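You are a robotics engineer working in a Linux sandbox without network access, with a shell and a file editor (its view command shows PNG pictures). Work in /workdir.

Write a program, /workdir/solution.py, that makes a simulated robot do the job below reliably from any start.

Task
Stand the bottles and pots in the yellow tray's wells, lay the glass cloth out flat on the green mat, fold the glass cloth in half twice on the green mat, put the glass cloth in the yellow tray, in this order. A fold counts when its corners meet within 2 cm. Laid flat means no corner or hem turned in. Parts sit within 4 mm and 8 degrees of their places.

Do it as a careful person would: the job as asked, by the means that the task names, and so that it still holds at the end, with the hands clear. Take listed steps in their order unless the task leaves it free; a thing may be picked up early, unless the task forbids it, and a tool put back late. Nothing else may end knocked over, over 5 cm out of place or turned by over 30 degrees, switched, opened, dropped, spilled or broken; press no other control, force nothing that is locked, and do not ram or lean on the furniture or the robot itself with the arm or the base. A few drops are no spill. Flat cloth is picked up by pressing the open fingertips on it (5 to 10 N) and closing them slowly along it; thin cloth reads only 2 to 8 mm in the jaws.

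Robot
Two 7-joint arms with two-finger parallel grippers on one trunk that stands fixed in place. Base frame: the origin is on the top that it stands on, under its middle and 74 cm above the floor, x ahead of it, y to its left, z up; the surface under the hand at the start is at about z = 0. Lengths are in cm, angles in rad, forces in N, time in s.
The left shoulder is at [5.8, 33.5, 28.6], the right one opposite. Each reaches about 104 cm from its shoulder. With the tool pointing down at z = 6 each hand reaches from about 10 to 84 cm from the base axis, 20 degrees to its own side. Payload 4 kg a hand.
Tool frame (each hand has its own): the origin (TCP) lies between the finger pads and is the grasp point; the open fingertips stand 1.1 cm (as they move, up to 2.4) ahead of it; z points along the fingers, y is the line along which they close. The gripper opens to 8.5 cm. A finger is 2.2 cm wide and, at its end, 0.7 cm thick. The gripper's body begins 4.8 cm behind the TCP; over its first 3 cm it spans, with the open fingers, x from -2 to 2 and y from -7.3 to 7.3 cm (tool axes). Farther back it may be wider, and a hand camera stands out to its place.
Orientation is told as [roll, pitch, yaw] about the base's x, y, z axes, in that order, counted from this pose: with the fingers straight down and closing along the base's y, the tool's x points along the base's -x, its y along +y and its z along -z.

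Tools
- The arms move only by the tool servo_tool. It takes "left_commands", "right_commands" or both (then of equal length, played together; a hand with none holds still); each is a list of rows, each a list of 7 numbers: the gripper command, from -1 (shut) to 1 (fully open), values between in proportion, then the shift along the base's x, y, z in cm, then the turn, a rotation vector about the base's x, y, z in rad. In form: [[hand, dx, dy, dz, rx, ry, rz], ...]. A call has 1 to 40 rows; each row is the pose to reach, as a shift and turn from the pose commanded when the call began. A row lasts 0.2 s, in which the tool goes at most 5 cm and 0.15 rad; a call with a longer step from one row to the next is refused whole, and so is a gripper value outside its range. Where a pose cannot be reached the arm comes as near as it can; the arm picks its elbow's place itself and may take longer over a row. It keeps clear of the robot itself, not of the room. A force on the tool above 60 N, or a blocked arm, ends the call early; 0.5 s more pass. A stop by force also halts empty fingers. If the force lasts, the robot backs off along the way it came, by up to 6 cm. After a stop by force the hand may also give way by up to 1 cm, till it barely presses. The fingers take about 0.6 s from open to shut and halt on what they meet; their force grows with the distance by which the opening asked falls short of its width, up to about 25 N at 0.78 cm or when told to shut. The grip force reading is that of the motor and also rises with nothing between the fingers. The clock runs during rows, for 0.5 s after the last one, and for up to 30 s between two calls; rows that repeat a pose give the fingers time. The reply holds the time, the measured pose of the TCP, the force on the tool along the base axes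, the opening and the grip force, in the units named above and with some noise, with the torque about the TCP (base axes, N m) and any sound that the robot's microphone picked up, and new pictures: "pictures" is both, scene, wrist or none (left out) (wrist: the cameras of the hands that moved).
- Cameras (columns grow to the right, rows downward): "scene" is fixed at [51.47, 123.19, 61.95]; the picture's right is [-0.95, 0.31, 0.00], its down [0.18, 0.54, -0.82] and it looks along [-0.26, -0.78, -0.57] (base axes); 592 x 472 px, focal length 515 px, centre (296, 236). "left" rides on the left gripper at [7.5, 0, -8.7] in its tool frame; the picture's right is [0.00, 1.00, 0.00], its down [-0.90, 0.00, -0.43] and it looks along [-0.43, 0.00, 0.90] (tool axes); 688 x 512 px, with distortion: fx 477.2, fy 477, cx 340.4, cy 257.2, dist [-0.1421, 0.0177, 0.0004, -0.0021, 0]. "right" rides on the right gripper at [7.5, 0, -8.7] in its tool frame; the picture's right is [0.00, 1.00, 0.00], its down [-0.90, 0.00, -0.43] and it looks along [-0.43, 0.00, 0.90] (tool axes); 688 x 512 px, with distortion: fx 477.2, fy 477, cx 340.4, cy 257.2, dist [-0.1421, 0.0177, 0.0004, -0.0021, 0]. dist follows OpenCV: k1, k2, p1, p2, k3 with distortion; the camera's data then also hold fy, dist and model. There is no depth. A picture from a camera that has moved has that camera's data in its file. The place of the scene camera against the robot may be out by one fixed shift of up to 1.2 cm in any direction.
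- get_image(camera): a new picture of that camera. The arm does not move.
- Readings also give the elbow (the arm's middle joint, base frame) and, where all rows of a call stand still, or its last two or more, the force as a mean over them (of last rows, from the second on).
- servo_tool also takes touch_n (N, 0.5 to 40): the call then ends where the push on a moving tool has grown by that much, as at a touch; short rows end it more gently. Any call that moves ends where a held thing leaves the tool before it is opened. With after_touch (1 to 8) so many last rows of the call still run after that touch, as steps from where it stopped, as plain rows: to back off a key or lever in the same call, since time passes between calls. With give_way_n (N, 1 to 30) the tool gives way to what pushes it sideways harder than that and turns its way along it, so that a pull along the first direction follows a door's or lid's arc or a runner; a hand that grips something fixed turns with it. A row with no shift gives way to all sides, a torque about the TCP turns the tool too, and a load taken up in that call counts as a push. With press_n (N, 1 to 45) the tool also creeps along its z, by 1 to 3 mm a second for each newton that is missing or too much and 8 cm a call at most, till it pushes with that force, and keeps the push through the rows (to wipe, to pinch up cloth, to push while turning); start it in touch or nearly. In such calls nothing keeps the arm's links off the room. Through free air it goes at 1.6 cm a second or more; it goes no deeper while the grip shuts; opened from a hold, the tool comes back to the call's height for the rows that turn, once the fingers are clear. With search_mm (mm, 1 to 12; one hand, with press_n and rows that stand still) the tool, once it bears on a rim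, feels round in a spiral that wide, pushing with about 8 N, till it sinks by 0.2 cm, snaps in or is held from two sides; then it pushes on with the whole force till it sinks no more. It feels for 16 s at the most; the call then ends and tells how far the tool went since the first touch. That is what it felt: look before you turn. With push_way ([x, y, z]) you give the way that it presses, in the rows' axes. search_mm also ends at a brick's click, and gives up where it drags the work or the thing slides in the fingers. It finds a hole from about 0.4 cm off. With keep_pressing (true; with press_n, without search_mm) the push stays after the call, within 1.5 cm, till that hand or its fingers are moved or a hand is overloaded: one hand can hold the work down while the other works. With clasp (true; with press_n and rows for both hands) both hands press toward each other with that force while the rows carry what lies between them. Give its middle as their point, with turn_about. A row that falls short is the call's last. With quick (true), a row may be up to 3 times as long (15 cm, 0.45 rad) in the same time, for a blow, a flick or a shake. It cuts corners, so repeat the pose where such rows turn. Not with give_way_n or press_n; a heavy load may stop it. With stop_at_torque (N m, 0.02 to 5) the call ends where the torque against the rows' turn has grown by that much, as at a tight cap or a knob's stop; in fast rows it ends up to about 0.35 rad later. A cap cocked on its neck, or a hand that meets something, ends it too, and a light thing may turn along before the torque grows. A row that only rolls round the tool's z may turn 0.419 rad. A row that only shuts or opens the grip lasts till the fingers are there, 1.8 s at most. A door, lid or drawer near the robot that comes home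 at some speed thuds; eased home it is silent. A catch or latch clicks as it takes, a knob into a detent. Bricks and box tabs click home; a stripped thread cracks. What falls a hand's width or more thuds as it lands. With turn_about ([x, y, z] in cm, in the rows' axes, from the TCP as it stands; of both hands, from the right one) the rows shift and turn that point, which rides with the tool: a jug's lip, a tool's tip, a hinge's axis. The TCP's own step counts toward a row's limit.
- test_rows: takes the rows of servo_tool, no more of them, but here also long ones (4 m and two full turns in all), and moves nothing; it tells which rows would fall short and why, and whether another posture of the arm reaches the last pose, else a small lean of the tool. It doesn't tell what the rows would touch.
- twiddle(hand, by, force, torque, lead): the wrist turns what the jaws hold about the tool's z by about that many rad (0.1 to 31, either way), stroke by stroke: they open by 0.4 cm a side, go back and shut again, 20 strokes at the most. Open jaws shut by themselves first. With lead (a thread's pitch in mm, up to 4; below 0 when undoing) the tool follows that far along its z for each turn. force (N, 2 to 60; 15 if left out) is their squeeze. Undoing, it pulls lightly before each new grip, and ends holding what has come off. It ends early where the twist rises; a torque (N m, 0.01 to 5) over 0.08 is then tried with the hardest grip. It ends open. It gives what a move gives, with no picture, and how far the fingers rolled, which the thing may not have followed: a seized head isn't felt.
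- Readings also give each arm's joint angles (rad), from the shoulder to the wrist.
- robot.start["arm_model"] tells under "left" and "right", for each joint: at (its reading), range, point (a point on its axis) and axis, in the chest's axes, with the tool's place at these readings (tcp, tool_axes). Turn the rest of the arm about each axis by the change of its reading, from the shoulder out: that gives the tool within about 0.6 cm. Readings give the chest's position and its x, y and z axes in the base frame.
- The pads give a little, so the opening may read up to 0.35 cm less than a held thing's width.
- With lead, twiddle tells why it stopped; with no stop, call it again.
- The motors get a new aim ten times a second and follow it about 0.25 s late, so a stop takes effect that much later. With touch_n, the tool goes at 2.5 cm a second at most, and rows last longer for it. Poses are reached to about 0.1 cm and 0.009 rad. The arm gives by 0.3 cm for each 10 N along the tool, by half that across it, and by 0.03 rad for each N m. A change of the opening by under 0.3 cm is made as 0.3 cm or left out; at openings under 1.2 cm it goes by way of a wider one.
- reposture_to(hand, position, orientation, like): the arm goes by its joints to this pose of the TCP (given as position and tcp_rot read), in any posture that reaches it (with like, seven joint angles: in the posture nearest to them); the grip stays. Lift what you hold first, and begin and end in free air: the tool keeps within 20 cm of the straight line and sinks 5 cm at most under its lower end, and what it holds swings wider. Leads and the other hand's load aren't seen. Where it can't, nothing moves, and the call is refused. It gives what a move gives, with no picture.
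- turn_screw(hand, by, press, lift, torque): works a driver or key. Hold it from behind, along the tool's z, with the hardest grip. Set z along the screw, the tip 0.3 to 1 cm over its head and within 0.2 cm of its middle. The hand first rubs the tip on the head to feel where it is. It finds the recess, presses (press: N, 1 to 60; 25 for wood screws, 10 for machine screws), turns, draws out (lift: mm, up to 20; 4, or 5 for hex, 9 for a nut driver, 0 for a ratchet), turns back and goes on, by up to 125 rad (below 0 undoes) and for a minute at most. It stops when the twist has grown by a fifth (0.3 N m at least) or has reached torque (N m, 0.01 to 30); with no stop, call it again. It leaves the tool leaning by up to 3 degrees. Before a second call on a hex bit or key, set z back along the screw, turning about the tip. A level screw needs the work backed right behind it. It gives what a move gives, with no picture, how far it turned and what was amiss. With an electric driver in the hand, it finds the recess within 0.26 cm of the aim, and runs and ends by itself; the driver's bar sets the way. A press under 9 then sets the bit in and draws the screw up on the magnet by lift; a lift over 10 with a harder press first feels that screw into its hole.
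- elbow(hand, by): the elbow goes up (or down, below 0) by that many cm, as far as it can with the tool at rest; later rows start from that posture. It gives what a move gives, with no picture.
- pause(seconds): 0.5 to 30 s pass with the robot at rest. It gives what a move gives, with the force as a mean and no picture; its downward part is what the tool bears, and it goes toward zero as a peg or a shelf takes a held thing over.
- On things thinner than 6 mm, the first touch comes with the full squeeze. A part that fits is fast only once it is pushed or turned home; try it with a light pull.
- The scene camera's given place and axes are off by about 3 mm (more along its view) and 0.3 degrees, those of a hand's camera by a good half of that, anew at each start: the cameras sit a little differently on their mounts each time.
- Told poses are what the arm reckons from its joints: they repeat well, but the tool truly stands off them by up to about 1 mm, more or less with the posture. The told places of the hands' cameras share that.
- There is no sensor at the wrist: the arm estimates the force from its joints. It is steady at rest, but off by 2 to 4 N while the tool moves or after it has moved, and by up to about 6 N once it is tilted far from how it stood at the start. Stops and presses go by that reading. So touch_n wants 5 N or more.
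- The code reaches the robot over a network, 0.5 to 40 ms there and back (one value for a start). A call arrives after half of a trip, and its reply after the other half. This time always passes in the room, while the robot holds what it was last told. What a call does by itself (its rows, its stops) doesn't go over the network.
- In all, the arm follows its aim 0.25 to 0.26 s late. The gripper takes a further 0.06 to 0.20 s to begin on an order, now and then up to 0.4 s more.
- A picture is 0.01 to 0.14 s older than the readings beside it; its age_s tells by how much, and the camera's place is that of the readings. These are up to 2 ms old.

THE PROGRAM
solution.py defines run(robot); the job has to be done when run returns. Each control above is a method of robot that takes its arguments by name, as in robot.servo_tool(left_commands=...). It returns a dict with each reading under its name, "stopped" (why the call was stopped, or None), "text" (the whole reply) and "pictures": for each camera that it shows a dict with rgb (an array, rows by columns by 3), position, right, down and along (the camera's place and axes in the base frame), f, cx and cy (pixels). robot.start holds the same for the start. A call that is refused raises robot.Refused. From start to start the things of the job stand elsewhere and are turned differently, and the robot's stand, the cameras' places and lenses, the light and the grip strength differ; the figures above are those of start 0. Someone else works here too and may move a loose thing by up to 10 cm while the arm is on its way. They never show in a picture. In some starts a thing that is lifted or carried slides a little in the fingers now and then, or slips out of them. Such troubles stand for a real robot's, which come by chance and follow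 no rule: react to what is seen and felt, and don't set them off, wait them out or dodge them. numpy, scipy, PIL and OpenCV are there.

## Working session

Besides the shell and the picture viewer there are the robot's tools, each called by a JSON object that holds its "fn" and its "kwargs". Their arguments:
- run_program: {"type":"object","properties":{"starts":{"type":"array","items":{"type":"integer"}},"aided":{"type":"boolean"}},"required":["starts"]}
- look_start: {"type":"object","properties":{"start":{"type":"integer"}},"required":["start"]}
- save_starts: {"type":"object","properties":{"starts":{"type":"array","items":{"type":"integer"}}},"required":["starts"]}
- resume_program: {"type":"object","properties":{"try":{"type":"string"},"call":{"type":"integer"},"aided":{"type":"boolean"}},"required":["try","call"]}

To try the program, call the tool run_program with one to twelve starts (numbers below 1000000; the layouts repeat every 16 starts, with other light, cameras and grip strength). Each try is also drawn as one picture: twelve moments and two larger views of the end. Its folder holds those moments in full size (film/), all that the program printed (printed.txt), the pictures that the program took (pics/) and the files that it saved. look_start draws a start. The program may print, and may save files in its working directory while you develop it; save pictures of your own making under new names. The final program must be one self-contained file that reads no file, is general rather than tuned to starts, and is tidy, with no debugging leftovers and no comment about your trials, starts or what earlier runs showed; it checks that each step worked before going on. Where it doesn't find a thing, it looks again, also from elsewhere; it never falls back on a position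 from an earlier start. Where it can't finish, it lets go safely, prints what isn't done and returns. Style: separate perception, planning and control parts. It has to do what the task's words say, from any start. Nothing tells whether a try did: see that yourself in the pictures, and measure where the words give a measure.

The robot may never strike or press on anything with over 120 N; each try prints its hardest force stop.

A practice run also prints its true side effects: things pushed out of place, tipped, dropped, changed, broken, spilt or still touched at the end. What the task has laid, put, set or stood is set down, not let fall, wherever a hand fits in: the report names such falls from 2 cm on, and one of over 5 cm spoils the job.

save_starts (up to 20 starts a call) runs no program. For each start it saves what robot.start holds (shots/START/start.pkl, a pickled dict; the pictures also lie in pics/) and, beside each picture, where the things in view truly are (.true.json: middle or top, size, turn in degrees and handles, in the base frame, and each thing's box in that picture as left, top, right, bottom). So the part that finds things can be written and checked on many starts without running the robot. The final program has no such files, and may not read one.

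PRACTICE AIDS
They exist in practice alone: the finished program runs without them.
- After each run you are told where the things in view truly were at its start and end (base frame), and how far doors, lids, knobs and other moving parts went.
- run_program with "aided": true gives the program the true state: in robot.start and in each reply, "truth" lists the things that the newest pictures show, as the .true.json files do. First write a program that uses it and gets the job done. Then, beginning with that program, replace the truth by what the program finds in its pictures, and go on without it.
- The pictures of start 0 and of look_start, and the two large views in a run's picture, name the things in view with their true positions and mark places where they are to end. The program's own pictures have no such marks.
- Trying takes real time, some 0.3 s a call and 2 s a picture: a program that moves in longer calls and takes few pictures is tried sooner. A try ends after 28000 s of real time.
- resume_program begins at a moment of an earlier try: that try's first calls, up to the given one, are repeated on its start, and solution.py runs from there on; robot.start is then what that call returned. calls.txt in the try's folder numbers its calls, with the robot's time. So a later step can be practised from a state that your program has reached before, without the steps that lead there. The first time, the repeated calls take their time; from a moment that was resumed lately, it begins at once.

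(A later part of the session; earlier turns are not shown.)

```bash
cd /workdir && cat src/70_job* src/35_cloth*
```

```text
# ======================================================================================
# The job: looking round
# ======================================================================================

class Scout:
    """Finds the things on the bench with the left hand's camera, and keeps the room up to date."""

    def __init__(self, rig):
        self.rig, self.room = rig, rig.room
        self.packed = set()

    def overview(self, xy, height=52.0, slant=0.4, opening=OPEN):
        """A picture of the bench round xy."""
        arm = self.rig.arms['left']
        poses = [camera_over(np.asarray(xy, float), height - lower, np.pi + aside, slant + steeper)
                 for lower in (0, 6, 12) for steeper in (0, -0.15, 0.15, -0.3) for aside in (0, 0.5, -0.5)]
        for pose in poses:
            joints = arm.posture(pose)
            if joints is not None and self.room.clearance(arm.balls(joints, OPEN)) > 4:
                self.rig.travel('left', pose, opening)
                return self.rig.look('left')
        raise Trouble(f'no view of {np.round(xy)}')

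    def park(self, hand):
        """Takes a hand out to its own side; the other one goes first if it bars the way."""
        rig, other, poses = self.rig, HANDS[hand == HANDS[0]], self.room.parking
        if norm(rig.aim[hand][0] - poses[hand][0]) > 1:
            rig.rise(hand)
            rig.rise(other)
            if not rig.way_is_clear(hand, poses[hand]) and rig.way_is_clear(other, poses[other]):
                rig.travel(other, poses[other])
            rig.travel(hand, poses[hand])

    def find_the_mat(self):
        base = self.rig.arms['left'].base
        for offset in ((20, 5), (20, 25), (20, -15), (30, 5)):
            view = self.overview(base + offset, 58, 0.3)
            self.room.mat = find_mat(view)
            if self.room.mat is not None:
                self.room.bench_edge = find_bench_edge(view, self.room.mat)
                self.room.board_votes += board_votes(view, self.room.mat)
                return
        raise Trouble('the green mat is not to be seen')

    def search_spots(self, first):
        """Places to look at: the one nearest to the likely place, then all along the bench."""
        spots = [(-5, 32), (-10, -34), (-2, 0), (-13, 38), (-14, -26), (5, 42), (3, -45), (-20, -42), (-20, 28)]
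        return sorted(self.room.mat.to_base(spots), key=lambda spot: norm(spot - first))

    def survey(self, xy, opening=OPEN):
        """Takes over what an overview shows; gives the names of the things found."""
        view, room, found = self.overview(xy, opening=opening), self.room, set()
        room.board_votes += board_votes(view, room.mat)
        room.cloth = find_cloth(view, room.cloth_ground, xy) or room.cloth
        tray = find_tray(view)
        if tray is not None:
            room.tray = tray
            found.add('tray')
        for kind in CONTAINERS:
            xy = None if kind in self.packed else find_standing(view, kind, room.on_bench, room.cloth)
            if xy is not None:
                room.standing[kind] = at(xy, room.surface(xy))
                found.add(kind.name)
            elif kind in self.packed:
                room.standing[kind] = room.well_foot(kind)
        return found

    def find_the_tray(self, opening=OPEN):
        guess = self.room.tray.origin if self.room.tray else self.room.mat.to_base((-5, 32))
        if not any('tray' in self.survey(spot, opening) for spot in self.search_spots(guess)):
            raise Trouble('the yellow tray is not to be seen')

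    def check_wells(self):
        """Looks down into the tray, and takes over which containers stand in their wells."""
        self.find_the_tray()
        tray = self.room.tray
        view = self.overview(tray.to_base((CONTAINERS[0].well_at[0], 0)), 36, 0.2)
        caps = {kind: find_cap(view, kind, self.room.well_foot(kind)[:2], TRAY_FLOOR) for kind in CONTAINERS}
        self.packed = {kind for kind, xy in caps.items() if xy is not None and norm(xy - self.room.well_foot(kind)[:2]) < 0.7}

    def find_container(self, kind):
        guess = self.room.standing.pop(kind, at(self.room.mat.to_base((-10, -34))))[:2]
        if not any(kind.name in self.survey(spot) for spot in self.search_spots(guess)):
            raise Trouble(f'the {kind.name} is not to be seen')

    def bare_spots(self, near, opening=OPEN):
        spots = find_bare_spots(self.overview(near, opening=opening), near, self.room.on_bench)
        return [at(spot, self.room.surface(spot)) for spot in spots]

    def look_round(self):
        self.park('right')
        self.find_the_mat()
        self.calibrate()
        return True

    def calibrate(self):
        """Finds how the left camera sits on its mount, from three views of the wells."""
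        self.find_the_tray()
        tray = self.room.tray
        middle = tray.to_base((CONTAINERS[0].well_at[0], 0))
        views = [self.overview(middle - [3, 0], 58, 0.28)]
        for yaw in (tray.yaw + np.pi, tray.yaw):
            self.rig.travel('left', (at(middle + 2.5 * direction(yaw), 13.0), hand_axes(yaw)))
            views.append(self.rig.look('left'))
        result = mount_error_from(views, tray)
        if result is None:
            raise Trouble('the wells did not show clearly')
        self.rig.mount_error['left'] = self.rig.mount_error['left'] + result[0]
        self.room.tray = result[1]


# ======================================================================================
# The job: bottles and pots
# ======================================================================================

class Packer:
    """Stands the containers in their wells."""

    def __init__(self, scout):
        self.scout, self.rig, self.room = scout, scout.rig, scout.room
        self.attempts = dict.fromkeys(CONTAINERS, 0)
        self.tray_in_doubt = False
        self.taken = None   # the hand, the container and the hold, from the grip until it is let go

    def holds(self, hand, kind):
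        return abs(self.rig.opening(hand) - kind.grip_width + 0.15) < 0.5

    def check_hold(self, hand, kind):
        if not self.holds(hand, kind):
            raise Trouble(f'the {kind.name} is not in the hand')

    def take(self, hand, kind, hold, opening):
        rig, foot = self.rig, self.room.standing[kind]
        rig.travel(hand, backed(holding_pose(kind, foot, hold), 11.0), opening)
        for back in (kind.height - kind.grip_height + 2.6 + kind.radius * abs(np.sin(hold.lean)), 0.0):
            xy = find_cap(rig.look(hand, foot + kind.height * UP), kind, foot[:2], foot[2])
            if xy is None:
                raise Trouble(f'the {kind.name} is no longer where it stood')
            foot = self.room.standing[kind] = at(xy, foot[2])
            pose = backed(holding_pose(kind, foot, hold), back)
            rig.move({hand: [backed(pose, (pose[0] - rig.aim[hand][0]) @ pose[1][:, 2])]})
            rig.move({hand: [pose]}, speed=10, **({} if back else {'touch_n': 10}))
        rig.fingers([hand], [kind.grip_width + 0.6, kind.grip_width - 1.2, kind.grip_width - 1.2])
        self.taken = hand, kind, hold
        self.check_hold(hand, kind)

    def carry(self, hand, kind, take, end, put):
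        way = plan_carry(self.room, hand, kind, self.room.standing[kind], take, end, put)
        if way is None:
            self.rig.travel(hand, holding_pose(kind, end, put), None)
        else:
            self.rig.move({hand: way[:1]}, speed=10)
            self.rig.move({hand: way[1:]}, speed=15)
        self.check_hold(hand, kind)

    def let_go(self, hand, kind, foot):
        self.rig.fingers([hand], [kind.grip_width + 1.2] * 2)
        self.room.standing[kind], self.taken = foot, None
        self.rig.move({hand: [backed(self.rig.aim[hand], kind.height - kind.grip_height + 6)]}, speed=12)

    def set_down(self, hand, kind, foot, put):
        self.rig.try_move({hand: [raised(holding_pose(kind, foot, put), -0.1)]}, speed=4, touch_n=5)
        self.let_go(hand, kind, foot)

    def lookout(self, kind, put):
        """Where to hold a container so that the camera sees its well beside it."""
        return at(self.room.well_foot(kind)[:2] + direction(put.yaw) * (kind.radius + 1.0), TRAY_TOP + 2.5)

    def insert(self, kind, put):
        """Looks at the well and lowers the held container into it; feels for it if it meets the rim."""
        rig, self.tray_in_doubt = self.rig, True
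        expected = self.room.well_foot(kind)[:2]
        xy = find_well(rig.look('left'), kind, expected)
        if xy is None:
            raise Trouble(f'the well of the {kind.name} is no longer where it was')
        well, depth = at(xy, TRAY_FLOOR), TRAY_TOP - TRAY_FLOOR
        seated = holding_pose(kind, well, put)
        rig.move({'left': [(at(seated[0], rig.aim['left'][0][2]), seated[1]), raised(seated, depth + 1.5)]}, speed=10)
        rig.try_move({'left': [raised(seated, -0.1)]}, speed=2.5, touch_n=6)
        on_rim = rig.pose('left')[0][2] > seated[0][2] + 0.6 * depth
        if on_rim:
            rig.fingers(['left'], [rig.asked['left']] * 3, press_n=8, search_mm=4, push_way=[0, 0, -1])
        self.check_hold('left', kind)
        if rig.pose('left')[0][2] > seated[0][2] + 0.6 * depth:
            raise Trouble(f'the {kind.name} did not find its well')
        self.let_go('left', kind, well)
        self.tray_in_doubt = on_rim or norm(xy - expected) > 0.4

    def put_aside(self, hand, kind, hold):
        """Stands a held container on a bare spot, or else on what is right under it."""
        rig = self.rig
        try:
            rig.rise(hand)
            for spot in self.scout.bare_spots(self.room.mat.to_base((10, 8 if hand == 'left' else -25)), None)[:12]:
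                put = plan_put(self.room, hand, kind, spot, hold.lean)
                if put is not None:
                    rig.travel(hand, raised(holding_pose(kind, spot, put[1]), 3), None)
                    return self.set_down(hand, kind, spot, put[1])
        except Trouble as trouble:
            print(trouble)
        position, axes = rig.aim[hand]
        rig.try_move({hand: [(at(position, kind.grip_height), axes)]}, speed=4, touch_n=5)
        self.let_go(hand, kind, at(position))

    def recover(self):
        """Leaves both hands empty and lifted."""
        taken, self.taken = self.taken, None
        if taken and self.holds(*taken[:2]):
            self.put_aside(*taken)
        elif taken:
            self.rig.fingers(taken[:1], [taken[1].grip_width + 1.2] * 2)
        for hand in HANDS:
            if self.rig.aim[hand][0][2] < 12:
                self.rig.try_move({hand: [backed(self.rig.aim[hand], 6)]}, speed=10)
            self.rig.rise(hand)

    def bring_out(self, kind):
        """Moves a container out of a tight place, with whichever hand gets at it."""
        foot = self.room.standing[kind]
        spots = self.scout.bare_spots(self.room.mat.to_base((5, -18 if foot[1] < self.room.mat.origin[1] else 12)))
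        spots = [spot for spot in spots if 24 < norm(spot[:2] - self.rig.arms['left'].base) < 60]
        for hand in HANDS[::-1]:
            for spot in [spot for spot in spots if norm(spot[:2] - self.rig.arms[hand].base) < 68][:2]:
                plan = plan_holds(self.room, hand, kind, foot, spot)
                if plan is not None:
                    take, put, opening = plan
                    if hand == 'right':
                        self.scout.park('left')
                    self.take(hand, kind, take, opening)
                    self.carry(hand, kind, take, spot + 2 * UP, put)
                    self.set_down(hand, kind, spot, put)
                    return self.scout.park('right')
        raise Trouble(f'no room to take the {kind.name}')

    def advance(self):
        """Works on the next container that is not in its well. Tells whether all are seen to be in."""
        if len(self.scout.packed) == len(CONTAINERS):
            self.scout.check_wells()
            return len(self.scout.packed) == len(CONTAINERS)
        kind = min((kind for kind in CONTAINERS if kind not in self.scout.packed), key=self.attempts.get)
        self.attempts[kind] += 1
        self.pack(kind)
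        return False

    def pack(self, kind):
        """Stands a container in its well, or first brings it out of a place where that cannot be done."""
        room = self.room
        if self.tray_in_doubt:
            self.scout.find_the_tray()
        self.scout.find_container(kind)
        plan = plan_holds(room, 'left', kind, room.standing[kind], room.well_foot(kind))
        if plan is None:
            return self.bring_out(kind)
        take, put, opening = plan
        self.take('left', kind, take, opening)
        self.carry('left', kind, take, self.lookout(kind, put), put)
        del room.standing[kind]
        self.insert(kind, put)
        self.scout.packed.add(kind)


Tip = namedtuple('Tip', 'xy inward angle square index')
Rectangle = namedtuple('Rectangle', 'frame size corners misfit blunt')


class Cloth:
    """The cloth's outline from above, anticlockwise, with its tips. A square tip is a true corner."""

    STEP = 0.2

    def __init__(self, border, free):
        lengths = np.r_[0, np.cumsum(norm(np.diff(border, axis=0, append=border[:1])))]
        where = np.searchsorted(lengths, np.arange(0, lengths[-1], self.STEP / 4), 'right') - 1
        points, self.sure = gaussian_filter1d(border[where], 3, axis=0, mode='wrap')[::4], free[where[::4]]
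        if cross2(points, np.roll(points, -1, 0)).sum() < 0:
            points, self.sure = points[::-1], self.sure[::-1]
        wedges = cross2(points, np.roll(points, -1, 0))
        self.points, self.area = points, wedges.sum() / 2
        self.centre = wedges @ (points + np.roll(points, -1, 0)) / (6 * self.area)
        ahead, behind = (np.roll(points, round(k / self.STEP), 0) - points for k in (-2.5, 2.5))
        angles = np.arctan2(cross2(ahead, behind), (ahead * behind).sum(1)) % (2 * np.pi)
        self.tips = [self.tip_at(i) for i in np.flatnonzero(angles < 2.45)
                     if angles[i] <= angles[self.stretch(i, -2, 2)].min() and self.sure[self.stretch(i, -2.5, 2.5)].all()]

    def stretch(self, i, start, end):
        step = 1 if end > start else -1
        return (i + np.arange(round(start / self.STEP), round(end / self.STEP) + step, step)) % len(self.points)

    def tip_at(self, i):
        (p, d, bent_ahead), (q, e, bent_behind) = (fit_line(self.points[self.stretch(i, 0.6 * s, 4.5 * s)]) for s in (1, -1))
        apex, angle = lines_meet(p, d, q, e), np.arctan2(cross2(d, e), d @ e) % (2 * np.pi)
        blunt = norm(self.points[self.stretch(i, -1, 1)] - apex).min()
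        square = abs(angle - np.pi / 2) < 0.22 and blunt < 0.55 and max(bent_ahead, bent_behind) < 0.22
        return Tip(apex if square else self.points[i], unit(d + e), angle, square, i)

    def as_rectangle(self, bench_edge):
        """The rectangle that fits the outline best: its frame, its sizes, and the outline's distance from it
        at worst and at each corner. Where it stands a little over the bench's edge, it has its usual depth."""
        points = self.points[self.sure]
        centre, size, degrees = cv2.minAreaRect(self.points.astype(np.float32))
        quarters = round(degrees / 90)
        size = np.roll(size, quarters)
        cut_off = np.mean(self.points[:, 0] > bench_edge - 0.9) > 0.05
        depth = next((depth for depth in FOLDED_SIZES[1] if cut_off and -1 < depth - size[0] < 7), size[0])

        def misfit(v):
            return np.r_[box_distance(Frame(v[:2], v[2]).to_local(points), v[3:] / 2), cut_off * 3 * (v[3] - depth)]

        guess = [centre[0] + (depth - size[0]) / 2, centre[1], np.radians(degrees - 90 * quarters), depth, size[1]]
        fit = least_squares(misfit, guess, loss='soft_l1', f_scale=0.2)
        frame, size = Frame(fit.x[:2], fit.x[2]), fit.x[3:]
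        corners = frame.to_base(size * SQUARE)
        blunt = [self.distance(np.minimum(corner, [bench_edge - 0.3, np.inf])) for corner in corners]
        return Rectangle(frame, size, corners, np.abs(fit.fun[:-1]).max(), np.array(blunt))

    def nearest(self, xy):
        return self.points[np.argmin(norm(self.points - xy))]

    def facing(self, way, least):
        """The clearly seen points at which the outline faces that way."""
        along = np.roll(self.points, -3, 0) - np.roll(self.points, 3, 0)
        return self.points[self.sure & (cross2(way, along) > least * norm(along))]

    def locate(self, edge, within):
        """Where this outline has an edge that was seen before, or None."""
        found = [tip.xy for tip in self.tips if edge.is_tip and norm(tip.xy - edge.xy) < within and tip.inward @ edge.inward > 0.7] \
            or [xy for xy in self.facing(-edge.inward, 0.3) if norm(xy - edge.xy) < within]
        return min(found, key=lambda xy: norm(xy - edge.xy), default=None)

    def lies_like(self, earlier):
        """Whether the clearly seen part of this outline keeps to an earlier one."""
        return self.sure.sum() < 20 or np.median([abs(earlier.distance(xy)) for xy in self.points[self.sure][::3]]) < 0.8

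    def distance(self, xy):
        """Below zero inside the outline."""
        return -cv2.pointPolygonTest(self.points.astype(np.float32), (float(xy[0]), float(xy[1])), True)


def cloth_patch(colour, seen, grid):
    """The largest pale patch, with the blue stripe that crosses it."""
    redder, bluer, brighter = np.moveaxis(colour, -1, 0)
    pale = seen & (redder > 0.16) & (redder < 0.5) & (woodiness(colour) < 0.45) & (brighter > -0.7)
    core = largest_patch(cv2.morphologyEx(pale.astype(np.uint8), cv2.MORPH_OPEN, grid.disc(0.6)))
    if not core.any():
        return core
    light = np.median(brighter[core > 0])
    stripe = seen & (bluer > 0.22) & (redder <= 0.2) & (brighter > light - 0.45)
    broad = cv2.morphologyEx(pale.astype(np.uint8), cv2.MORPH_OPEN, grid.disc(0.4))
    stripe &= cv2.morphologyEx(broad, cv2.MORPH_CLOSE, grid.disc(0.8)) > 0
    body = largest_patch(cv2.morphologyEx(broad | stripe, cv2.MORPH_CLOSE, grid.disc(0.3)))
    fringe = (cv2.dilate(body.astype(np.uint8), grid.disc(0.6)) > 0) & pale & (brighter > light - 0.35)
    return largest_patch(cv2.morphologyEx((body | fringe).astype(np.uint8), cv2.MORPH_OPEN, grid.disc(0.1))) > 0


def find_cloth(view, cloth_ground, centre, reach=45.0):
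    """The cloth as the picture shows it on the part of the bench where it can lie, or None."""
    grid = Grid.around(centre, reach, 0.1)
    colour, seen = view.top_map(grid, MAT_TOP + 0.1)
    seen &= cloth_ground(grid.xy)
    patch = cloth_patch(colour, seen, grid)
    if patch.sum() * grid.step ** 2 < min(60, 0.1 * reach ** 2):
        return None
    return Cloth(*border_of(patch, seen, grid))
```

```bash
cd /workdir && for s in 0 1 2 3; do echo == $s; cut -c1-170 runs/055_start$s/log.txt | head -70; done
```

```text
== 0
[  8 19/15] start a left [43.02 53.06  8.07] [-0.51  0.58 -0.02  1.91  0.02  0.66  1.26] [25.71, 44.61, 63.89]
[  9 20/16] a left [37.59 50.98 17.43] [-0.54  0.3  -0.03  1.98  0.02  0.86  1.28] [16.29, 39.8, 68.82]
[ 10 21/16] a left [33.94 47.32 26.04] [-0.52  0.07 -0.05  1.95  0.01  1.12  1.25] [8.31, 34.9, 70.61]
[ 11 23/17] a left [32.02 42.02 34.08] [-0.45 -0.08 -0.11  1.83 -0.    1.39  1.13] [2.71, 31.99, 70.51]
[ 12 24/19] a left [27.92 32.01 34.05] [-0.34 -0.22 -0.29  1.93 -0.06  1.43  0.85] [-3.19, 30.4, 69.58]
[ 13 25/19] a left [23.97 21.99 34.1 ] [-0.24 -0.29 -0.55  1.94 -0.14  1.45  0.52] [-6.0, 30.7, 68.89]
[ 14 27/21] a left [14.37 21.23 34.03] [-0.18 -0.55 -0.49  2.04 -0.24  1.59  0.53] [-15.99, 29.73, 64.3]
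[ 15 29/22]   . elbow None left hand out of reach, approached as far as the arm can: row 1 [14.41, 21.23, 34.04] [37.99, -45.01, 29.99]
[ 15 29/22] time: 28.8
left_position: [14.41, 21.23, 34.04]
left_tcp_rot: [-0.002, -0.003, 2.358]
left_force: [-3.3, -0.5, 0.5]
left_wrist_torque: [0.32, -0.48, -
[ 15 29/22] elbow left [14.41 21.23 34.04] [ 0.49 -0.43 -0.23  2.04 -0.09  1.52  0.09] [-9.2, 41.69, 66.8]
[ 18 36/27] start b left [43.02 52.92  7.98] [-0.49  0.57  0.01  1.92 -0.01  0.65  1.29] [25.9, 44.21, 63.91]
[ 19 41/31] b left [24.07 22.03 33.97] [-0.25 -0.29 -0.55  1.94 -0.15  1.45  0.53] [-6.0, 30.61, 68.79]
[ 20 43/32]   . elbow None left hand out of reach, approached as far as the arm can: row 1 [24.08, 22.02, 33.99] [37.99, -45.01, 29.99]
[ 20 43/32] time: 42.7
left_position: [24.08, 22.02, 33.99]
left_tcp_rot: [-0.004, 0.002, 2.353]
left_force: [-1.2, 0.1, -0.6]
left_wrist_torque: [-0.06, 0.03, 0.
[ 20 43/32] elbow left [24.08 22.02 33.99] [ 0.16 -0.25 -0.28  1.95 -0.06  1.43  0.37] [-4.19, 35.2, 69.3]
[ 21 45/34] c left [12.03 20.91 34.05] [ 0.22 -0.52 -0.39  2.05 -0.18  1.57  0.23] [-14.42, 38.1, 65.1]
[ 22 47/35]   . elbow None left hand out of reach, approached as far as the arm can: row 1 [12.02, 20.93, 34.04] [37.99, -45.01, 30.0]
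[ 22 47/35] time: 46.7
left_position: [12.02, 20.93, 34.04]
left_tcp_rot: [-0.004, 0.0, 2.354]
left_force: [-3.8, 0.8, 0.4]
left_wrist_torque: [0.07, -0.58, -0.1]
[ 22 47/35] elbow left [12.02 20.93 34.04] [ 0.84 -0.44 -0.13  2.06 -0.05  1.52 -0.16] [-5.71, 46.79, 66.59]
[ 24 50/38] start d left [34.96 15.03 11.98] [ 0.53  0.36 -0.02  2.13  0.01  0.65  0.23] [19.2, 25.9, 67.9]
[ 25 52/40] d left [34.94 15.05 25.83] [ 0.52  0.13 -0.04  1.88  0.    1.12  0.23] [11.0, 30.78, 70.29]
[ 26 53/41] d left [40.31 16.06 34.01] [ 0.45  0.17  0.    1.56 -0.01  1.41  0.34] [12.7, 30.38, 70.0]
[ 27 55/43] d left [50.97 18.   31.41] [ 0.34  0.39  0.04  1.34 -0.02  1.41  0.48] [21.5, 28.11, 67.4]
[ 28 56/44] d left [50.92 18.01 18.02] [ 0.35  0.51  0.06  1.61 -0.04  1.02  0.5 ] [25.39, 26.51, 65.38]
[ 29 58/46] d left [38.   15.51 16.37] [ 0.51  0.32  0.02  2.   -0.01  0.82  0.3 ] [17.71, 27.1, 68.61]
[ 30 59/47] d left [25.12 13.   14.73] [ 0.74  0.18 -0.07  2.27  0.02  0.68 -0.04] [11.91, 28.3, 69.98]
[ 31 61/49] d left [14.89 10.05 20.06] [ 0.98  0.   -0.22  2.24  0.    0.89 -0.41] [6.41, 33.32, 70.72]
[ 32 62/50] roll left [14.96 10.05 20.03] [ 0.96  0.01 -0.23  2.24  0.    0.89  0.3 ] [6.5, 33.29, 70.69]
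[ 33 63/51] roll left [14.95 10.05 20.02] [ 0.94  0.01 -0.24  2.24 -0.    0.89  1.  ] [6.5, 33.29, 70.69]
[ 34 65/52] roll left [14.94 10.03 20.03] [ 0.93  0.01 -0.27  2.23  0.    0.9   1.69] [6.71, 33.0, 70.7]
[ 35 66/54] roll left [14.92 10.04 20.01] [ 0.91  0.01 -0.28  2.24  0.    0.9   2.4 ] [6.7, 33.11, 70.71]
[ 36 67/54]   . elbow None left hand out of reach, approached as far as the arm can: row 1 [14.91, 10.03, 20.01] [37.99, -45.01, 30.0]
[ 36 67/54] time: 66.8
left_position: [14.91, 10.03, 20.01]
left_tcp_rot: [0.0, 0.003, -0.444]
left_force: [-2.7, -0.6, -0.7]
left_wrist_torque: [0.23, -0.43, -0.
[ 36 67/54] elbow left [14.91 10.03 20.01] [ 0.91  0.01 -0.28  2.24  0.    0.9   2.39] [6.7, 33.11, 70.71]
[ 45 86/69] start e right [43.02 22.07  8.18] [ 0.98  1.05  0.    0.85  0.    1.23 -1.76] [26.9, -2.98, 49.41]
[ 46 88/71] e right [36.32 18.52 19.54] [ 1.04  0.77  0.    1.06 -0.    1.3  -1.82] [21.4, -8.01, 58.7]
[ 47 89/72] e right [32.99 12.71 29.97] [ 1.03  0.55  0.    1.14  0.    1.46 -1.82] [17.59, -14.39, 64.52]
[ 48 90/73] e right [29.03  3.29 33.94] [ 1.    0.28 -0.    1.42  0.    1.44 -1.78] [12.9, -23.31, 69.0]
[ 49 92/74] e right [24.   -7.92 33.93] [ 0.94  0.    0.    1.76 -0.    1.39 -1.72] [6.4, -33.29, 70.72]
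[ 50 94/76] e right [11.97 -7.93 34.01] [ 1.08 -0.12 -0.22  1.86 -0.02  1.4  -2.07] [3.99, -37.82, 70.28]
[ 51 95/77] e right [21.25 -7.97 23.99] [ 0.94  0.06 -0.09  2.04  0.    1.05 -1.8 ] [7.8, -31.52, 70.62]
[ 52 97/79] e right [31.7  -7.91 15.97] [ 0.76  0.32 -0.01  2.01  0.    0.82 -1.55] [15.89, -24.19, 68.52]
[ 53 98/80] e right [42.79 -7.97  9.26] [ 0.61  0.59  0.02  1.81 -0.01  0.74 -1.36] [25.61, -19.97, 63.51]
[ 54 99/81] e right [45.02 -7.96  7.95] [ 0.58  0.65  0.02  1.76 -0.01  0.74 -1.34] [27.48, -19.48, 62.1]
[ 55 100/81]   . elbow None right hand out of reach, approached as far as the arm can: row 1 [40.05, 54.96, 30.04] [44.98, -7.96, 7.98]
[ 55 100/81] time: 99.9
left_position: [40.05, 54.96, 30.04]
left_tcp_rot: [-0.003, 0.006, -3.142]
left_force: [-2.2, -1.3, 0.6]
left_wrist_torque: [0.26, -0.52, -
[ 55 100/81] elbow right [44.98 -7.96  7.98] [ 0.58  0.65  0.02  1.76 -0.01  0.74 -1.34] [27.41, -19.61, 62.2]
== 1
[  6 13/11] start a left [42.98 52.98  8.02] [-0.48  0.58  0.02  1.91 -0.01  0.66 -1.86] [26.09, 44.11, 63.9]
[  7 14/12] a left [37.63 50.96 17.39] [-0.52  0.3   0.    1.98  0.01  0.86 -1.85] [16.48, 39.61, 68.79]
[  8 16/13] a left [33.9  47.25 26.09] [-0.48  0.07 -0.01  1.95  0.01  1.12 -1.89] [8.31, 34.8, 70.61]
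[  9 17/14] a left [32.06 42.   33.94] [-0.41 -0.08 -0.07  1.83 -0.01  1.39 -2.  ] [2.59, 32.1, 70.51]
[ 10 18/15] a left [28.06 32.03 33.94] [-0.31 -0.22 -0.26  1.93 -0.06  1.42 -2.28] [-3.1, 30.59, 69.61]
[ 11 20/16] a left [23.99 22.07 33.93] [-0.24 -0.29 -0.53  1.95 -0.15  1.45 -2.61] [-6.11, 30.73, 68.78]
[ 12 21/17] a left [14.4  21.22 33.91] [-0.18 -0.55 -0.48  2.05 -0.25  1.59 -2.59] [-16.09, 29.59, 64.2]
[ 13 22/18]   . elbow None left hand out of reach, approached as far as the arm can: row 1 [14.45, 21.24, 33.96] [38.02, -44.99, 29.98]
[ 13 22/18] time: 22.4
left_position: [14.45, 21.24, 33.96]
left_tcp_rot: [-0.003, -0.003, -0.793]
left_force: [-0.6, 0.6, 0.5]
left_wrist_torque: [-0.25, -0.07, 
[ 13 22/18] elbow left [14.45 21.24 33.96] [ 0.14 -0.47 -0.38  2.05 -0.17  1.54 -2.82] [-13.19, 36.31, 65.91]
[ 15 27/22] start b left [43.01 52.93  8.04] [-0.5   0.58 -0.01  1.91  0.01  0.66 -1.86] [25.9, 44.51, 63.91]
[ 16 32/25] b left [24.01 21.9  33.98] [-0.27 -0.29 -0.56  1.94 -0.15  1.45 -2.6 ] [-6.01, 30.31, 68.81]
[ 17 33/26]   . elbow None left hand out of reach, approached as far as the arm can: row 1 [23.99, 21.93, 33.99] [38.02, -44.98, 29.98]
[ 17 33/26] time: 33.3
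left_position: [23.99, 21.93, 33.99]
left_tcp_rot: [-0.002, 0.002, -0.793]
left_force: [-1.2, 0.1, -0.2]
left_wrist_torque: [-0.43, -0.13, 
[ 17 33/26] elbow left [23.99 21.93 33.99] [ 0.15 -0.24 -0.28  1.95 -0.07  1.43 -2.76] [-4.1, 35.1, 69.39]
[ 18 35/27] c left [11.95 20.95 33.96] [ 0.02 -0.56 -0.44  2.05 -0.23  1.6  -2.76] [-16.59, 34.11, 64.0]
[ 19 36/28]   . elbow None left hand out of reach, approached as far as the arm can: row 1 [12.02, 20.92, 33.98] [38.02, -44.99, 29.98]
[ 19 36/28] time: 36.0
left_position: [12.02, 20.92, 33.98]
left_tcp_rot: [-0.004, 0.002, -0.794]
left_force: [-1.3, 0.8, 0.8]
left_wrist_torque: [-0.27, -0.32, -
[ 19 36/28] elbow left [12.02 20.92 33.98] [ 0.36 -0.49 -0.33  2.06 -0.15  1.55 -3.  ] [-12.39, 40.6, 65.72]
[ 21 40/31] start d left [34.94 15.04 12.03] [ 0.59  0.36  0.04  2.13 -0.01  0.65 -2.9 ] [18.7, 25.21, 68.0]
[ 22 41/33] d left [34.97 15.   25.86] [ 0.6   0.13  0.05  1.89 -0.    1.12 -2.9 ] [10.82, 30.39, 70.3]
[ 23 43/34] d left [40.3  16.05 34.07] [ 0.54  0.17  0.1   1.57 -0.02  1.4  -2.8 ] [12.3, 29.91, 70.09]
[ 24 44/36] d left [51.   18.04 31.43] [ 0.41  0.39  0.15  1.34 -0.06  1.4  -2.63] [20.99, 27.0, 67.39]
[ 25 46/37] d left [50.92 18.05 18.07] [ 0.42  0.5   0.15  1.62 -0.08  1.02 -2.61] [24.79, 25.2, 65.41]
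[ 26 47/38] d left [38.04 15.56 16.4 ] [ 0.61  0.31  0.14  2.   -0.05  0.82 -2.8 ] [17.0, 26.0, 68.6]
[ 27 49/39] d left [25.14 13.02 14.74] [ 1.09  0.18  0.32  2.29 -0.08  0.68 -3.08] [9.99, 26.51, 70.0]
[ 28 51/41] d left [14.9  10.02 20.03] [ 2.73  0.31  1.87  2.28 -0.36  0.98 -3.01] [-5.9, 26.4, 68.41]
[ 29 52/42] roll left [14.97 10.05 20.01] [ 2.93  0.13  1.91  2.28 -0.16  0.91 -2.57] [0.21, 30.28, 70.2]
[ 30 53/43] roll left [14.98 10.03 20.02] [ 3.07  0.09  2.02  2.28 -0.1   0.9  -1.94] [2.01, 31.3, 70.51]
[ 31 54/44] roll left [14.97 10.03 20.02] [ 3.08  0.08  2.03  2.27 -0.1   0.9  -1.25] [2.31, 31.3, 70.48]
[ 32 56/45] roll left [14.99 10.04 20.01] [ 3.08  0.07  2.02  2.27 -0.09  0.9  -0.56] [2.59, 31.28, 70.5]
[ 33 56/46]   . elbow None left hand out of reach, approached as far as the arm can: row 1 [14.98, 10.05, 20.01] [38.02, -44.99, 29.99]
[ 33 56/46] time: 56.5
left_position: [14.98, 10.05, 20.01]
left_tcp_rot: [0.005, -0.003, 2.7]
left_force: [-3.5, -0.3, 0.4]
left_wrist_torque: [0.07, -0.51, 0.07
[ 33 56/46] elbow left [14.98 10.05 20.01] [ 3.08  0.07  2.02  2.27 -0.09  0.9  -0.56] [2.59, 31.28, 70.5]
[ 44 82/66] start e right [43.03 21.95  8.  ] [ 0.96  1.06 -0.03  0.85  0.02  1.23  1.38] [27.41, -3.29, 49.3]
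[ 45 83/68] e right [36.39 18.61 19.67] [ 1.02  0.78 -0.02  1.05  0.01  1.31  1.32] [21.72, -8.1, 58.7]
[ 46 85/69] e right [32.98 12.61 29.95] [ 1.    0.54 -0.04  1.15  0.02  1.45  1.32] [18.11, -14.9, 64.6]
[ 47 86/71] e right [28.99  3.23 34.02] [ 0.95  0.28 -0.07  1.42  0.01  1.44  1.35] [13.3, -23.81, 69.01]
[ 48 88/72] e right [24.   -8.09 33.96] [ 0.87 -0.01 -0.07  1.76 -0.01  1.38  1.43] [6.29, -33.5, 70.68]
[ 49 89/73] e right [12.01 -8.02 33.95] [ 1.07 -0.13 -0.22  1.87 -0.03  1.4   1.08] [3.89, -38.0, 70.31]
[ 50 91/74] e right [21.3  -8.07 23.98] [ 0.94  0.05 -0.08  2.04 -0.    1.05  1.35] [7.7, -31.61, 70.6]
[ 51 92/76] e right [31.75 -8.02 15.98] [ 0.75  0.32 -0.01  2.01 -0.01  0.81  1.61] [16.0, -24.41, 68.51]
[ 52 94/77] e right [42.88 -8.01  9.27] [ 0.6   0.59  0.02  1.81 -0.03  0.74  1.8 ] [25.7, -20.1, 63.5]
[ 53 95/78] e right [45.02 -7.96  7.99] [ 0.57  0.64  0.02  1.76 -0.02  0.74  1.82] [27.51, -19.7, 62.2]
[ 54 96/78]   . elbow None right hand out of reach, approached as far as the arm can: row 1 [39.98, 54.99, 30.0] [44.98, -7.99, 7.99]
[ 54 96/78] time: 95.5
left_position: [39.98, 54.99, 30.0]
left_tcp_rot: [0.002, 0.002, -3.141]
left_force: [-1.9, 0.9, -0.5]
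left_wrist_torque: [-0.44, -0.19, -0
[ 54 96/78] elbow right [44.98 -7.99  7.99] [ 0.57  0.64  0.02  1.76 -0.02  0.74  1.82] [27.52, -19.7, 62.29]
== 2
[  7 17/11] start a left [43.02 53.01  8.06] [-0.49  0.57  0.    1.91  0.    0.65 -0.29] [25.89, 44.31, 63.89]
[  8 18/13] a left [37.62 50.94 17.36] [-0.51  0.3   0.01  1.98  0.    0.85 -0.27] [16.5, 39.49, 68.81]
[  9 19/14] a left [33.92 47.29 26.02] [-0.48  0.07 -0.01  1.95  0.01  1.12 -0.31] [8.3, 34.8, 70.59]
[ 10 21/15] a left [31.94 41.99 34.05] [-0.41 -0.09 -0.07  1.83 -0.    1.39 -0.44] [2.5, 32.0, 70.51]
[ 11 22/16] a left [27.91 31.98 33.98] [-0.3  -0.22 -0.26  1.93 -0.05  1.42 -0.73] [-3.18, 30.72, 69.6]
[ 12 23/17] a left [23.95 21.94 34.02] [-0.26 -0.29 -0.56  1.94 -0.14  1.45 -1.05] [-6.1, 30.5, 68.78]
[ 13 25/18] a left [14.38 21.18 34.02] [-0.18 -0.55 -0.49  2.04 -0.25  1.59 -1.04] [-16.11, 29.58, 64.31]
[ 14 27/20]   . elbow None left hand out of reach, approached as far as the arm can: row 1 [14.36, 21.18, 34.03] [38.01, -44.98, 30.01]
[ 14 27/20] time: 26.7
left_position: [14.36, 21.18, 34.03]
left_tcp_rot: [-0.002, 0.004, -2.356]
left_force: [-0.2, 1.5, 0.9]
left_wrist_torque: [-0.09, -0.02, 0
[ 14 27/20] elbow left [14.36 21.18 34.03] [ 0.49 -0.43 -0.23  2.05 -0.09  1.51 -1.49] [-9.3, 41.81, 66.81]
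[ 17 34/25] start b left [43.   53.02  8.06] [-0.49  0.57  0.01  1.91 -0.01  0.66 -0.27] [25.91, 44.19, 63.9]
[ 18 38/28] b left [23.97 21.96 34.12] [-0.26 -0.29 -0.55  1.94 -0.15  1.45 -1.04] [-6.2, 30.39, 68.79]
[ 19 40/29]   . elbow None left hand out of reach, approached as far as the arm can: row 1 [24.0, 21.99, 34.1] [38.01, -44.98, 30.0]
[ 19 40/29] time: 39.9
left_position: [24.0, 21.99, 34.1]
left_tcp_rot: [0.002, 0.004, -2.358]
left_force: [-0.6, 0.7, 0.7]
left_wrist_torque: [-0.07, 0.09, 0.07]
[ 19 40/29] elbow left [24.   21.99 34.1 ] [ 0.13 -0.25 -0.29  1.95 -0.07  1.43 -1.19] [-4.38, 35.0, 69.31]
[ 20 41/31] c left [11.99 21.02 34.06] [ 0.2  -0.53 -0.39  2.05 -0.19  1.57 -1.33] [-14.79, 37.81, 64.81]
[ 21 43/32]   . elbow None left hand out of reach, approached as far as the arm can: row 1 [11.99, 20.99, 34.06] [38.01, -44.98, 30.01]
[ 21 43/32] time: 43.1
left_position: [11.99, 20.99, 34.06]
left_tcp_rot: [0.002, 0.003, -2.358]
left_force: [-0.2, 0.3, 0.7]
left_wrist_torque: [0.0, 0.12, 0.02]
[ 21 43/32] elbow left [11.99 20.99 34.06] [ 0.83 -0.45 -0.13  2.06 -0.05  1.52 -1.73] [-5.9, 46.8, 66.51]
[ 23 46/35] start d left [35.02 14.99 12.03] [ 0.58  0.36  0.03  2.12 -0.02  0.65 -1.32] [18.79, 25.29, 67.9]
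[ 24 48/37] d left [34.95 14.96 25.81] [ 0.58  0.13  0.04  1.88 -0.    1.12 -1.34] [11.0, 30.4, 70.3]
[ 25 50/38] d left [40.39 16.   34.08] [ 0.52  0.17  0.07  1.56 -0.01  1.41 -1.23] [12.6, 29.92, 70.02]
[ 26 51/39] d left [51.01 18.   31.38] [ 0.39  0.4   0.12  1.33 -0.04  1.42 -1.06] [21.39, 27.19, 67.3]
[ 27 52/40] d left [51.   17.96 18.  ] [ 0.39  0.51  0.11  1.61 -0.06  1.03 -1.05] [25.32, 25.7, 65.31]
[ 28 54/42] d left [38.03 15.51 16.37] [ 0.56  0.32  0.08  1.99 -0.03  0.83 -1.24] [17.49, 26.39, 68.48]
[ 29 56/43] d left [25.14 12.95 14.77] [ 0.81  0.18  0.01  2.27  0.    0.69 -1.59] [11.59, 27.8, 70.01]
[ 30 57/44] d left [14.95 10.03 20.1 ] [ 1.06  0.01 -0.14  2.24  0.    0.9  -1.98] [6.5, 33.21, 70.69]
[ 31 58/46] roll left [14.98 10.   20.06] [ 1.04  0.01 -0.15  2.24  0.    0.9  -1.27] [6.59, 32.99, 70.69]
[ 32 60/47] roll left [14.97  9.98 20.05] [ 1.02  0.01 -0.17  2.24 -0.    0.89 -0.57] [6.6, 33.1, 70.71]
[ 33 61/48] roll left [14.98 10.01 20.03] [ 1.    0.01 -0.19  2.24  0.    0.9   0.12] [6.6, 33.1, 70.71]
[ 34 62/49] roll left [14.94  9.99 20.01] [ 0.98  0.01 -0.21  2.24  0.01  0.89  0.81] [6.6, 33.1, 70.71]
[ 35 63/50]   . elbow None left hand out of reach, approached as far as the arm can: row 1 [14.94, 9.99, 20.01] [38.01, -44.98, 30.01]
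[ 35 63/50] time: 62.8
left_position: [14.94, 9.99, 20.01]
left_tcp_rot: [-0.003, -0.002, 1.126]
left_force: [-0.9, -0.2, 1.3]
left_wrist_torque: [0.08, -0.04, 0.
[ 35 63/50] elbow left [14.94  9.99 20.01] [ 0.98  0.01 -0.21  2.24  0.01  0.89  0.81] [6.6, 33.1, 70.71]
[ 42 77/63] start e right [43.01 21.92  7.96] [ 0.96  1.05 -0.04  0.85  0.03  1.23 -0.2 ] [27.39, -3.31, 49.41]
[ 43 78/64] e right [36.3  18.67 19.73] [ 1.03  0.78 -0.01  1.05  0.    1.31 -0.26] [21.59, -8.01, 58.71]
[ 44 80/66] e right [33.04 12.61 29.99] [ 1.02  0.55 -0.02  1.14  0.01  1.45 -0.26] [17.89, -14.69, 64.6]
[ 45 82/68] e right [29.04  3.23 33.98] [ 0.97  0.28 -0.04  1.42  0.01  1.44 -0.22] [12.99, -23.71, 68.99]
[ 46 83/69] e right [24.03 -8.07 34.01] [ 0.9  -0.   -0.03  1.76 -0.01  1.39 -0.15] [6.3, -33.5, 70.7]
[ 47 85/70] e right [12.   -7.99 34.06] [ 1.03 -0.13 -0.25  1.86 -0.03  1.4  -0.49] [3.69, -37.9, 70.32]
[ 48 86/71] e right [21.35 -8.04 23.99] [ 0.9   0.05 -0.12  2.04  0.    1.05 -0.23] [7.8, -31.59, 70.6]
[ 49 88/73] e right [31.75 -8.   15.94] [ 0.78  0.32  0.02  2.01 -0.02  0.81  0.04] [15.72, -24.1, 68.5]
[ 50 89/74] e right [42.84 -8.06  9.27] [ 0.61  0.59  0.03  1.81 -0.03  0.74  0.22] [25.6, -20.0, 63.52]
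[ 51 90/75] e right [45.06 -8.02  7.99] [ 0.58  0.65  0.03  1.76 -0.03  0.74  0.25] [27.52, -19.59, 62.22]
[ 52 91/76]   . elbow None right hand out of reach, approached as far as the arm can: row 1 [40.09, 54.95, 29.97] [45.01, -8.04, 8.0]
[ 52 91/76] time: 90.9
left_position: [40.09, 54.95, 29.97]
left_tcp_rot: [0.004, -0.002, -3.141]
left_force: [-0.3, 0.0, 0.3]
left_wrist_torque: [0.08, -0.04, 0.
[ 52 91/76] elbow right [45.01 -8.04  8.  ] [ 0.58  0.64  0.03  1.76 -0.03  0.74  0.25] [27.41, -19.6, 62.19]
== 3
[  9 23/15] start a left [43.02 53.01  7.98] [-0.55  0.58 -0.08  1.91  0.07  0.66  2.78] [25.32, 45.5, 63.79]
[ 10 24/17] a left [37.68 51.02 17.34] [-0.61  0.3  -0.12  1.98  0.05  0.86  2.82] [16.01, 40.69, 68.67]
[ 11 26/17] a left [34.03 47.3  26.08] [-0.61  0.07 -0.15  1.94  0.02  1.12  2.81] [8.2, 35.19, 70.49]
[ 12 27/18] a left [31.99 41.99 34.02] [-0.55 -0.08 -0.19  1.83 -0.01  1.39  2.71] [2.7, 31.61, 70.49]
[ 13 28/20] a left [27.99 31.96 34.03] [-0.43 -0.23 -0.35  1.93 -0.07  1.43  2.45] [-3.0, 29.5, 69.51]
[ 14 30/21] a left [23.98 21.97 34.04] [-0.36 -0.3  -0.62  1.94 -0.17  1.46  2.14] [-6.41, 29.11, 68.6]
[ 15 31/21] a left [14.35 21.23 33.99] [-0.28 -0.58 -0.51  2.04 -0.27  1.62  2.19] [-16.7, 27.0, 63.51]
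[ 16 34/23]   . elbow None left hand out of reach, approached as far as the arm can: row 1 [14.45, 21.21, 34.0] [38.07, -44.99, 29.99]
[ 16 34/23] time: 33.9
left_position: [14.45, 21.21, 34.0]
left_tcp_rot: [0.0, -0.002, 0.786]
left_force: [-0.8, -0.9, 0.8]
left_wrist_torque: [0.19, -0.36, 0.11]
[ 16 34/23] elbow left [14.45 21.21 34.  ] [ 0.89 -0.41 -0.03  2.05 -0.01  1.5   1.44] [-4.21, 46.42, 67.08]
[ 20 43/31] start b left [43.03 52.97  8.06] [-0.55  0.58 -0.07  1.9   0.07  0.66  2.79] [25.29, 45.4, 63.81]
[ 21 48/36] b left [23.93 21.93 34.07] [-0.36 -0.3  -0.61  1.93 -0.17  1.46  2.14] [-6.3, 29.1, 68.6]
[ 22 49/37]   . elbow None left hand out of reach, approached as far as the arm can: row 1 [23.96, 21.98, 34.06] [38.07, -44.99, 29.98]
[ 22 49/37] time: 49.0
left_position: [23.96, 21.98, 34.06]
left_tcp_rot: [0.004, 0.002, 0.787]
left_force: [-0.4, -0.6, -0.3]
left_wrist_torque: [0.04, -0.16, -0
[ 22 49/37] elbow left [23.96 21.98 34.06] [-0.08 -0.26 -0.44  1.94 -0.11  1.45  2.02] [-5.21, 32.7, 69.22]
[ 23 50/38] c left [11.98 21.01 34.03] [-0.01 -0.57 -0.45  2.05 -0.24  1.61  1.97] [-16.81, 33.31, 63.89]
[ 24 53/40]   . elbow None left hand out of reach, approached as far as the arm can: row 1 [12.01, 21.01, 34.06] [38.07, -44.99, 29.99]
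[ 24 53/40] time: 52.7
left_position: [12.01, 21.01, 34.06]
left_tcp_rot: [0.004, 0.003, 0.787]
left_force: [0.1, -1.9, 1.6]
left_wrist_torque: [0.17, -0.18, 0.1]
[ 24 53/40] elbow left [12.01 21.01 34.06] [ 0.74 -0.45 -0.17  2.06 -0.07  1.53  1.47] [-7.21, 45.82, 66.5]
[ 26 56/43] start d left [34.83 14.95 11.93] [ 0.53  0.37 -0.04  2.12  0.03  0.65  1.77] [19.2, 25.78, 67.91]
[ 27 58/44] d left [35.08 15.05 25.89] [ 0.48  0.13 -0.07  1.88  0.01  1.12  1.8 ] [11.1, 30.91, 70.3]
[ 28 59/45] d left [40.39 16.03 33.98] [ 0.42  0.18 -0.04  1.55  0.01  1.41  1.89] [12.99, 30.42, 69.99]
[ 29 61/47] d left [51.08 18.02 31.31] [ 0.34  0.4   0.04  1.33 -0.01  1.41  2.04] [21.7, 27.88, 67.29]
[ 30 62/48] d left [51.03 17.97 17.95] [ 0.35  0.51  0.04  1.6  -0.02  1.03  2.05] [25.6, 26.4, 65.2]
[ 31 64/49] d left [38.07 15.48 16.27] [ 0.5   0.33 -0.01  1.99  0.01  0.83  1.84] [18.0, 27.13, 68.49]
[ 32 65/51] d left [25.12 12.98 14.62] [ 0.72  0.19 -0.1   2.27  0.04  0.69  1.5 ] [12.3, 28.1, 69.91]
[ 33 67/53] d left [14.98  9.96 19.93] [ 0.95  0.02 -0.25  2.23  0.01  0.9   1.15] [6.8, 32.89, 70.73]
[ 34 68/54] roll left [15.    9.96 19.9 ] [ 0.94  0.02 -0.25  2.24  0.    0.89  0.46] [6.8, 32.89, 70.73]
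[ 35 70/55] roll left [15.03  9.96 19.88] [ 0.94  0.02 -0.24  2.24 -0.01  0.89 -0.23] [6.7, 32.9, 70.7]
[ 36 71/56] roll left [15.06  9.96 19.9 ] [ 0.94  0.01 -0.25  2.24  0.    0.89 -0.94] [6.72, 33.0, 70.69]
[ 37 72/57] roll left [14.97 10.01 19.98] [ 0.94  0.01 -0.25  2.24  0.    0.89 -1.64] [6.5, 33.21, 70.7]
[ 38 73/57]   . elbow None left hand out of reach, approached as far as the arm can: row 1 [14.97, 10.0, 19.97] [38.07, -44.99, 29.99]
[ 38 73/57] time: 73.0
left_position: [14.97, 10.0, 19.97]
left_tcp_rot: [0.005, -0.002, -2.695]
left_force: [1.1, -3.7, 0.1]
left_wrist_torque: [0.41, 0.14, -0.0
[ 38 73/57] elbow left [14.97 10.   19.97] [ 0.94  0.01 -0.25  2.24  0.    0.89 -1.64] [6.6, 33.2, 70.69]
[ 47 95/77] start e right [43.   21.93  7.95] [ 0.96  1.06 -0.05  0.85  0.05  1.23  2.93] [27.49, -3.41, 49.3]
[ 48 97/78] e right [36.31 18.63 19.61] [ 1.01  0.78 -0.06  1.05  0.04  1.31  2.86] [22.08, -8.31, 58.62]
[ 49 98/80] e right [32.93 12.59 29.96] [ 1.01  0.55 -0.05  1.15  0.03  1.45  2.87] [18.1, -14.92, 64.6]
[ 50 100/81] e right [28.94  3.12 33.97] [ 0.94  0.28 -0.08  1.42  0.02  1.44  2.9 ] [13.3, -23.89, 68.99]
[ 51 101/83] e right [23.98 -8.07 33.92] [ 0.85 -0.   -0.09  1.76  0.    1.38  2.99] [6.31, -33.49, 70.69]
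[ 52 103/84] e right [11.94 -8.1  33.99] [ 0.99 -0.13 -0.29  1.86 -0.03  1.4   2.65] [3.5, -37.89, 70.3]
[ 53 105/86] e right [21.34 -8.09 23.91] [ 0.87  0.05 -0.16  2.04  0.01  1.05  2.9 ] [7.81, -31.69, 70.59]
[ 54 106/88] e right [31.73 -8.01 15.91] [ 0.59  0.33 -0.22  2.01  0.09  0.81  3.06] [17.51, -25.9, 68.4]
[ 55 108/90] e right [42.8  -8.06  9.24] [ 0.34  0.63 -0.38  1.8   0.32  0.77  3.05] [29.38, -25.41, 62.71]
[ 56 108/90] e right [45.03 -8.06  7.95] [ 0.27  0.7  -0.45  1.75  0.41  0.79  3.  ] [32.11, -26.41, 60.88]
[ 57 109/91]   . elbow None right hand out of reach, approached as far as the arm can: row 1 [39.99, 55.0, 29.93] [45.0, -8.07, 7.98]
[ 57 109/91] time: 109.2
left_position: [39.99, 55.0, 29.93]
left_tcp_rot: [-0.002, 0.0, 3.14]
left_force: [-0.9, 0.0, -2.2]
left_wrist_torque: [0.0, -0.05, -0.06]
[ 57 109/91] elbow right [45.   -8.07  7.98] [ 0.27  0.7  -0.45  1.75  0.41  0.79  3.  ] [32.0, -26.31, 60.98]
```

```bash
cd /workdir && cat dev/util.py | head -80; ls shots | head; cat dev/ed.py
```

```text
import json, glob, os, pickle
import numpy as np
from PIL import Image
def loadpic(f):
    d=json.load(open(f[:-4]+'.json')); d['rgb']=np.array(Image.open(f).convert('RGB')); return d
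def save(a,f='/tmp/m.png'):
    Image.fromarray(a).save(f)
def tile(ims,cols):
    h=max(i.shape[0] for i in ims); w=max(i.shape[1] for i in ims)
    rows=(len(ims)+cols-1)//cols
    M=np.zeros((h*rows,w*cols,3),np.uint8)
    for k,i in enumerate(ims):
        if i.ndim==2: i=np.dstack([i]*3)
        M[(k//cols)*h:(k//cols)*h+i.shape[0],(k%cols)*w:(k%cols)*w+i.shape[1]]=i
    return M
import cv2
def loadview(f):
    import sol
    d=pickle.load(open(f,'rb'))
    rgb=cv2.imdecode(d['rgb'],1)
    v=sol.View(dict(rgb=rgb,right=d['axes'][0],down=d['axes'][1],along=d['axes'][2],position=d['eye'],f=d['focal'][0],fy=d['focal'][1],cx=d['centre'][0],cy=d['centre'][1],dist=d['dist']))
    v.clear=cv2.imdecode(d['clear'],0); v.balance(d['mat_colour']); v.d=d
    return v
def rgbmap(v,grid,z):
    px=v.project(np.dstack([grid.xy,np.full(grid.xy.shape[:2],z)])).astype(np.float32)
    a=cv2.remap(v.rgb,px,None,cv2.INTER_LINEAR); m=cv2.remap(v.clear,px,None,cv2.INTER_NEAREST)
    a[m==0]=a[m==0]//2+np.array([40,0,40],np.uint8)
    return a
def masked(v):
    a=v.rgb.copy(); cs=cv2.findContours(1-v.clear,cv2.RETR_LIST,cv2.CHAIN_APPROX_NONE)[0]; cv2.drawContours(a,cs,-1,(255,0,255),1); return a
def room_of(v):
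    import fe, sol
    r=fe.room_for(0,v.d['mat'][0]); r.bench_edge=v.d['edge']; return r
def draw_cloth(v,c,low=(5,-20),high=(52,68),step=0.2,z=0.4,text='',truth=True):
    import sol
    g=sol.Grid(low,high,step); im=np.ascontiguousarray(rgbmap(v,g,z))
    P=lambda xy:tuple(int(round(a)) for a in g.to_pixel(xy))
    if c is not None:
        for p,s in zip(c.points[::2],c.sure[::2]): cv2.circle(im,P(p),0,(255,0,255) if s else (0,0,0),-1)
        for t in c.tips: cv2.circle(im,P(t.xy),5,(255,0,0) if t.square else (0,0,255),2 if t.square else 1)
        text+=' A%.0f'%c.area
    t=v.d['truth'].get('glass cloth') if truth else None
    if t:
        for i,q in enumerate(t['own_corners']):
            xy=v.lift(np.array(q[:2]),q[2],z); cv2.drawMarker(im,P(xy),(0,110,255),cv2.MARKER_CROSS,8,1); cv2.putText(im,'%d'%i,(P(xy)[0]+4,P(xy)[1]-3),0,0.4,(0,60,255),1)
        text+=' %s'%t.get('lies_open')
    cv2.putText(im,text,(3,13),0,0.45,(255,255,0),1)
    return im
0
1
10
11
12
13
14
15
2
3
def sub(f,a,b):
    s=open(f).read(); assert s.count(a)>=1,(f,a); open(f,'w').write(s.replace(a,b,1))
def cut(f,a,b,new):
    s=open(f).read(); i=s.index(a); j=s.index(b,i) if b else len(s); open(f,'w').write(s[:i]+new+s[j:])
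HD,GE,PE,CP,PL,P,CT,JC,J,H,X=['/workdir/'+f for f in ('src/10_head.py','src/20_geometry.py','src/30_perception.py','src/35_cloth_perception.py','src/40_planning.py','src/50_cloth_planning.py','src/60_control.py','src/70_job_containers.py','src/80_job_cloth.py','dev/harness.py','dev/xlib.py')]
```

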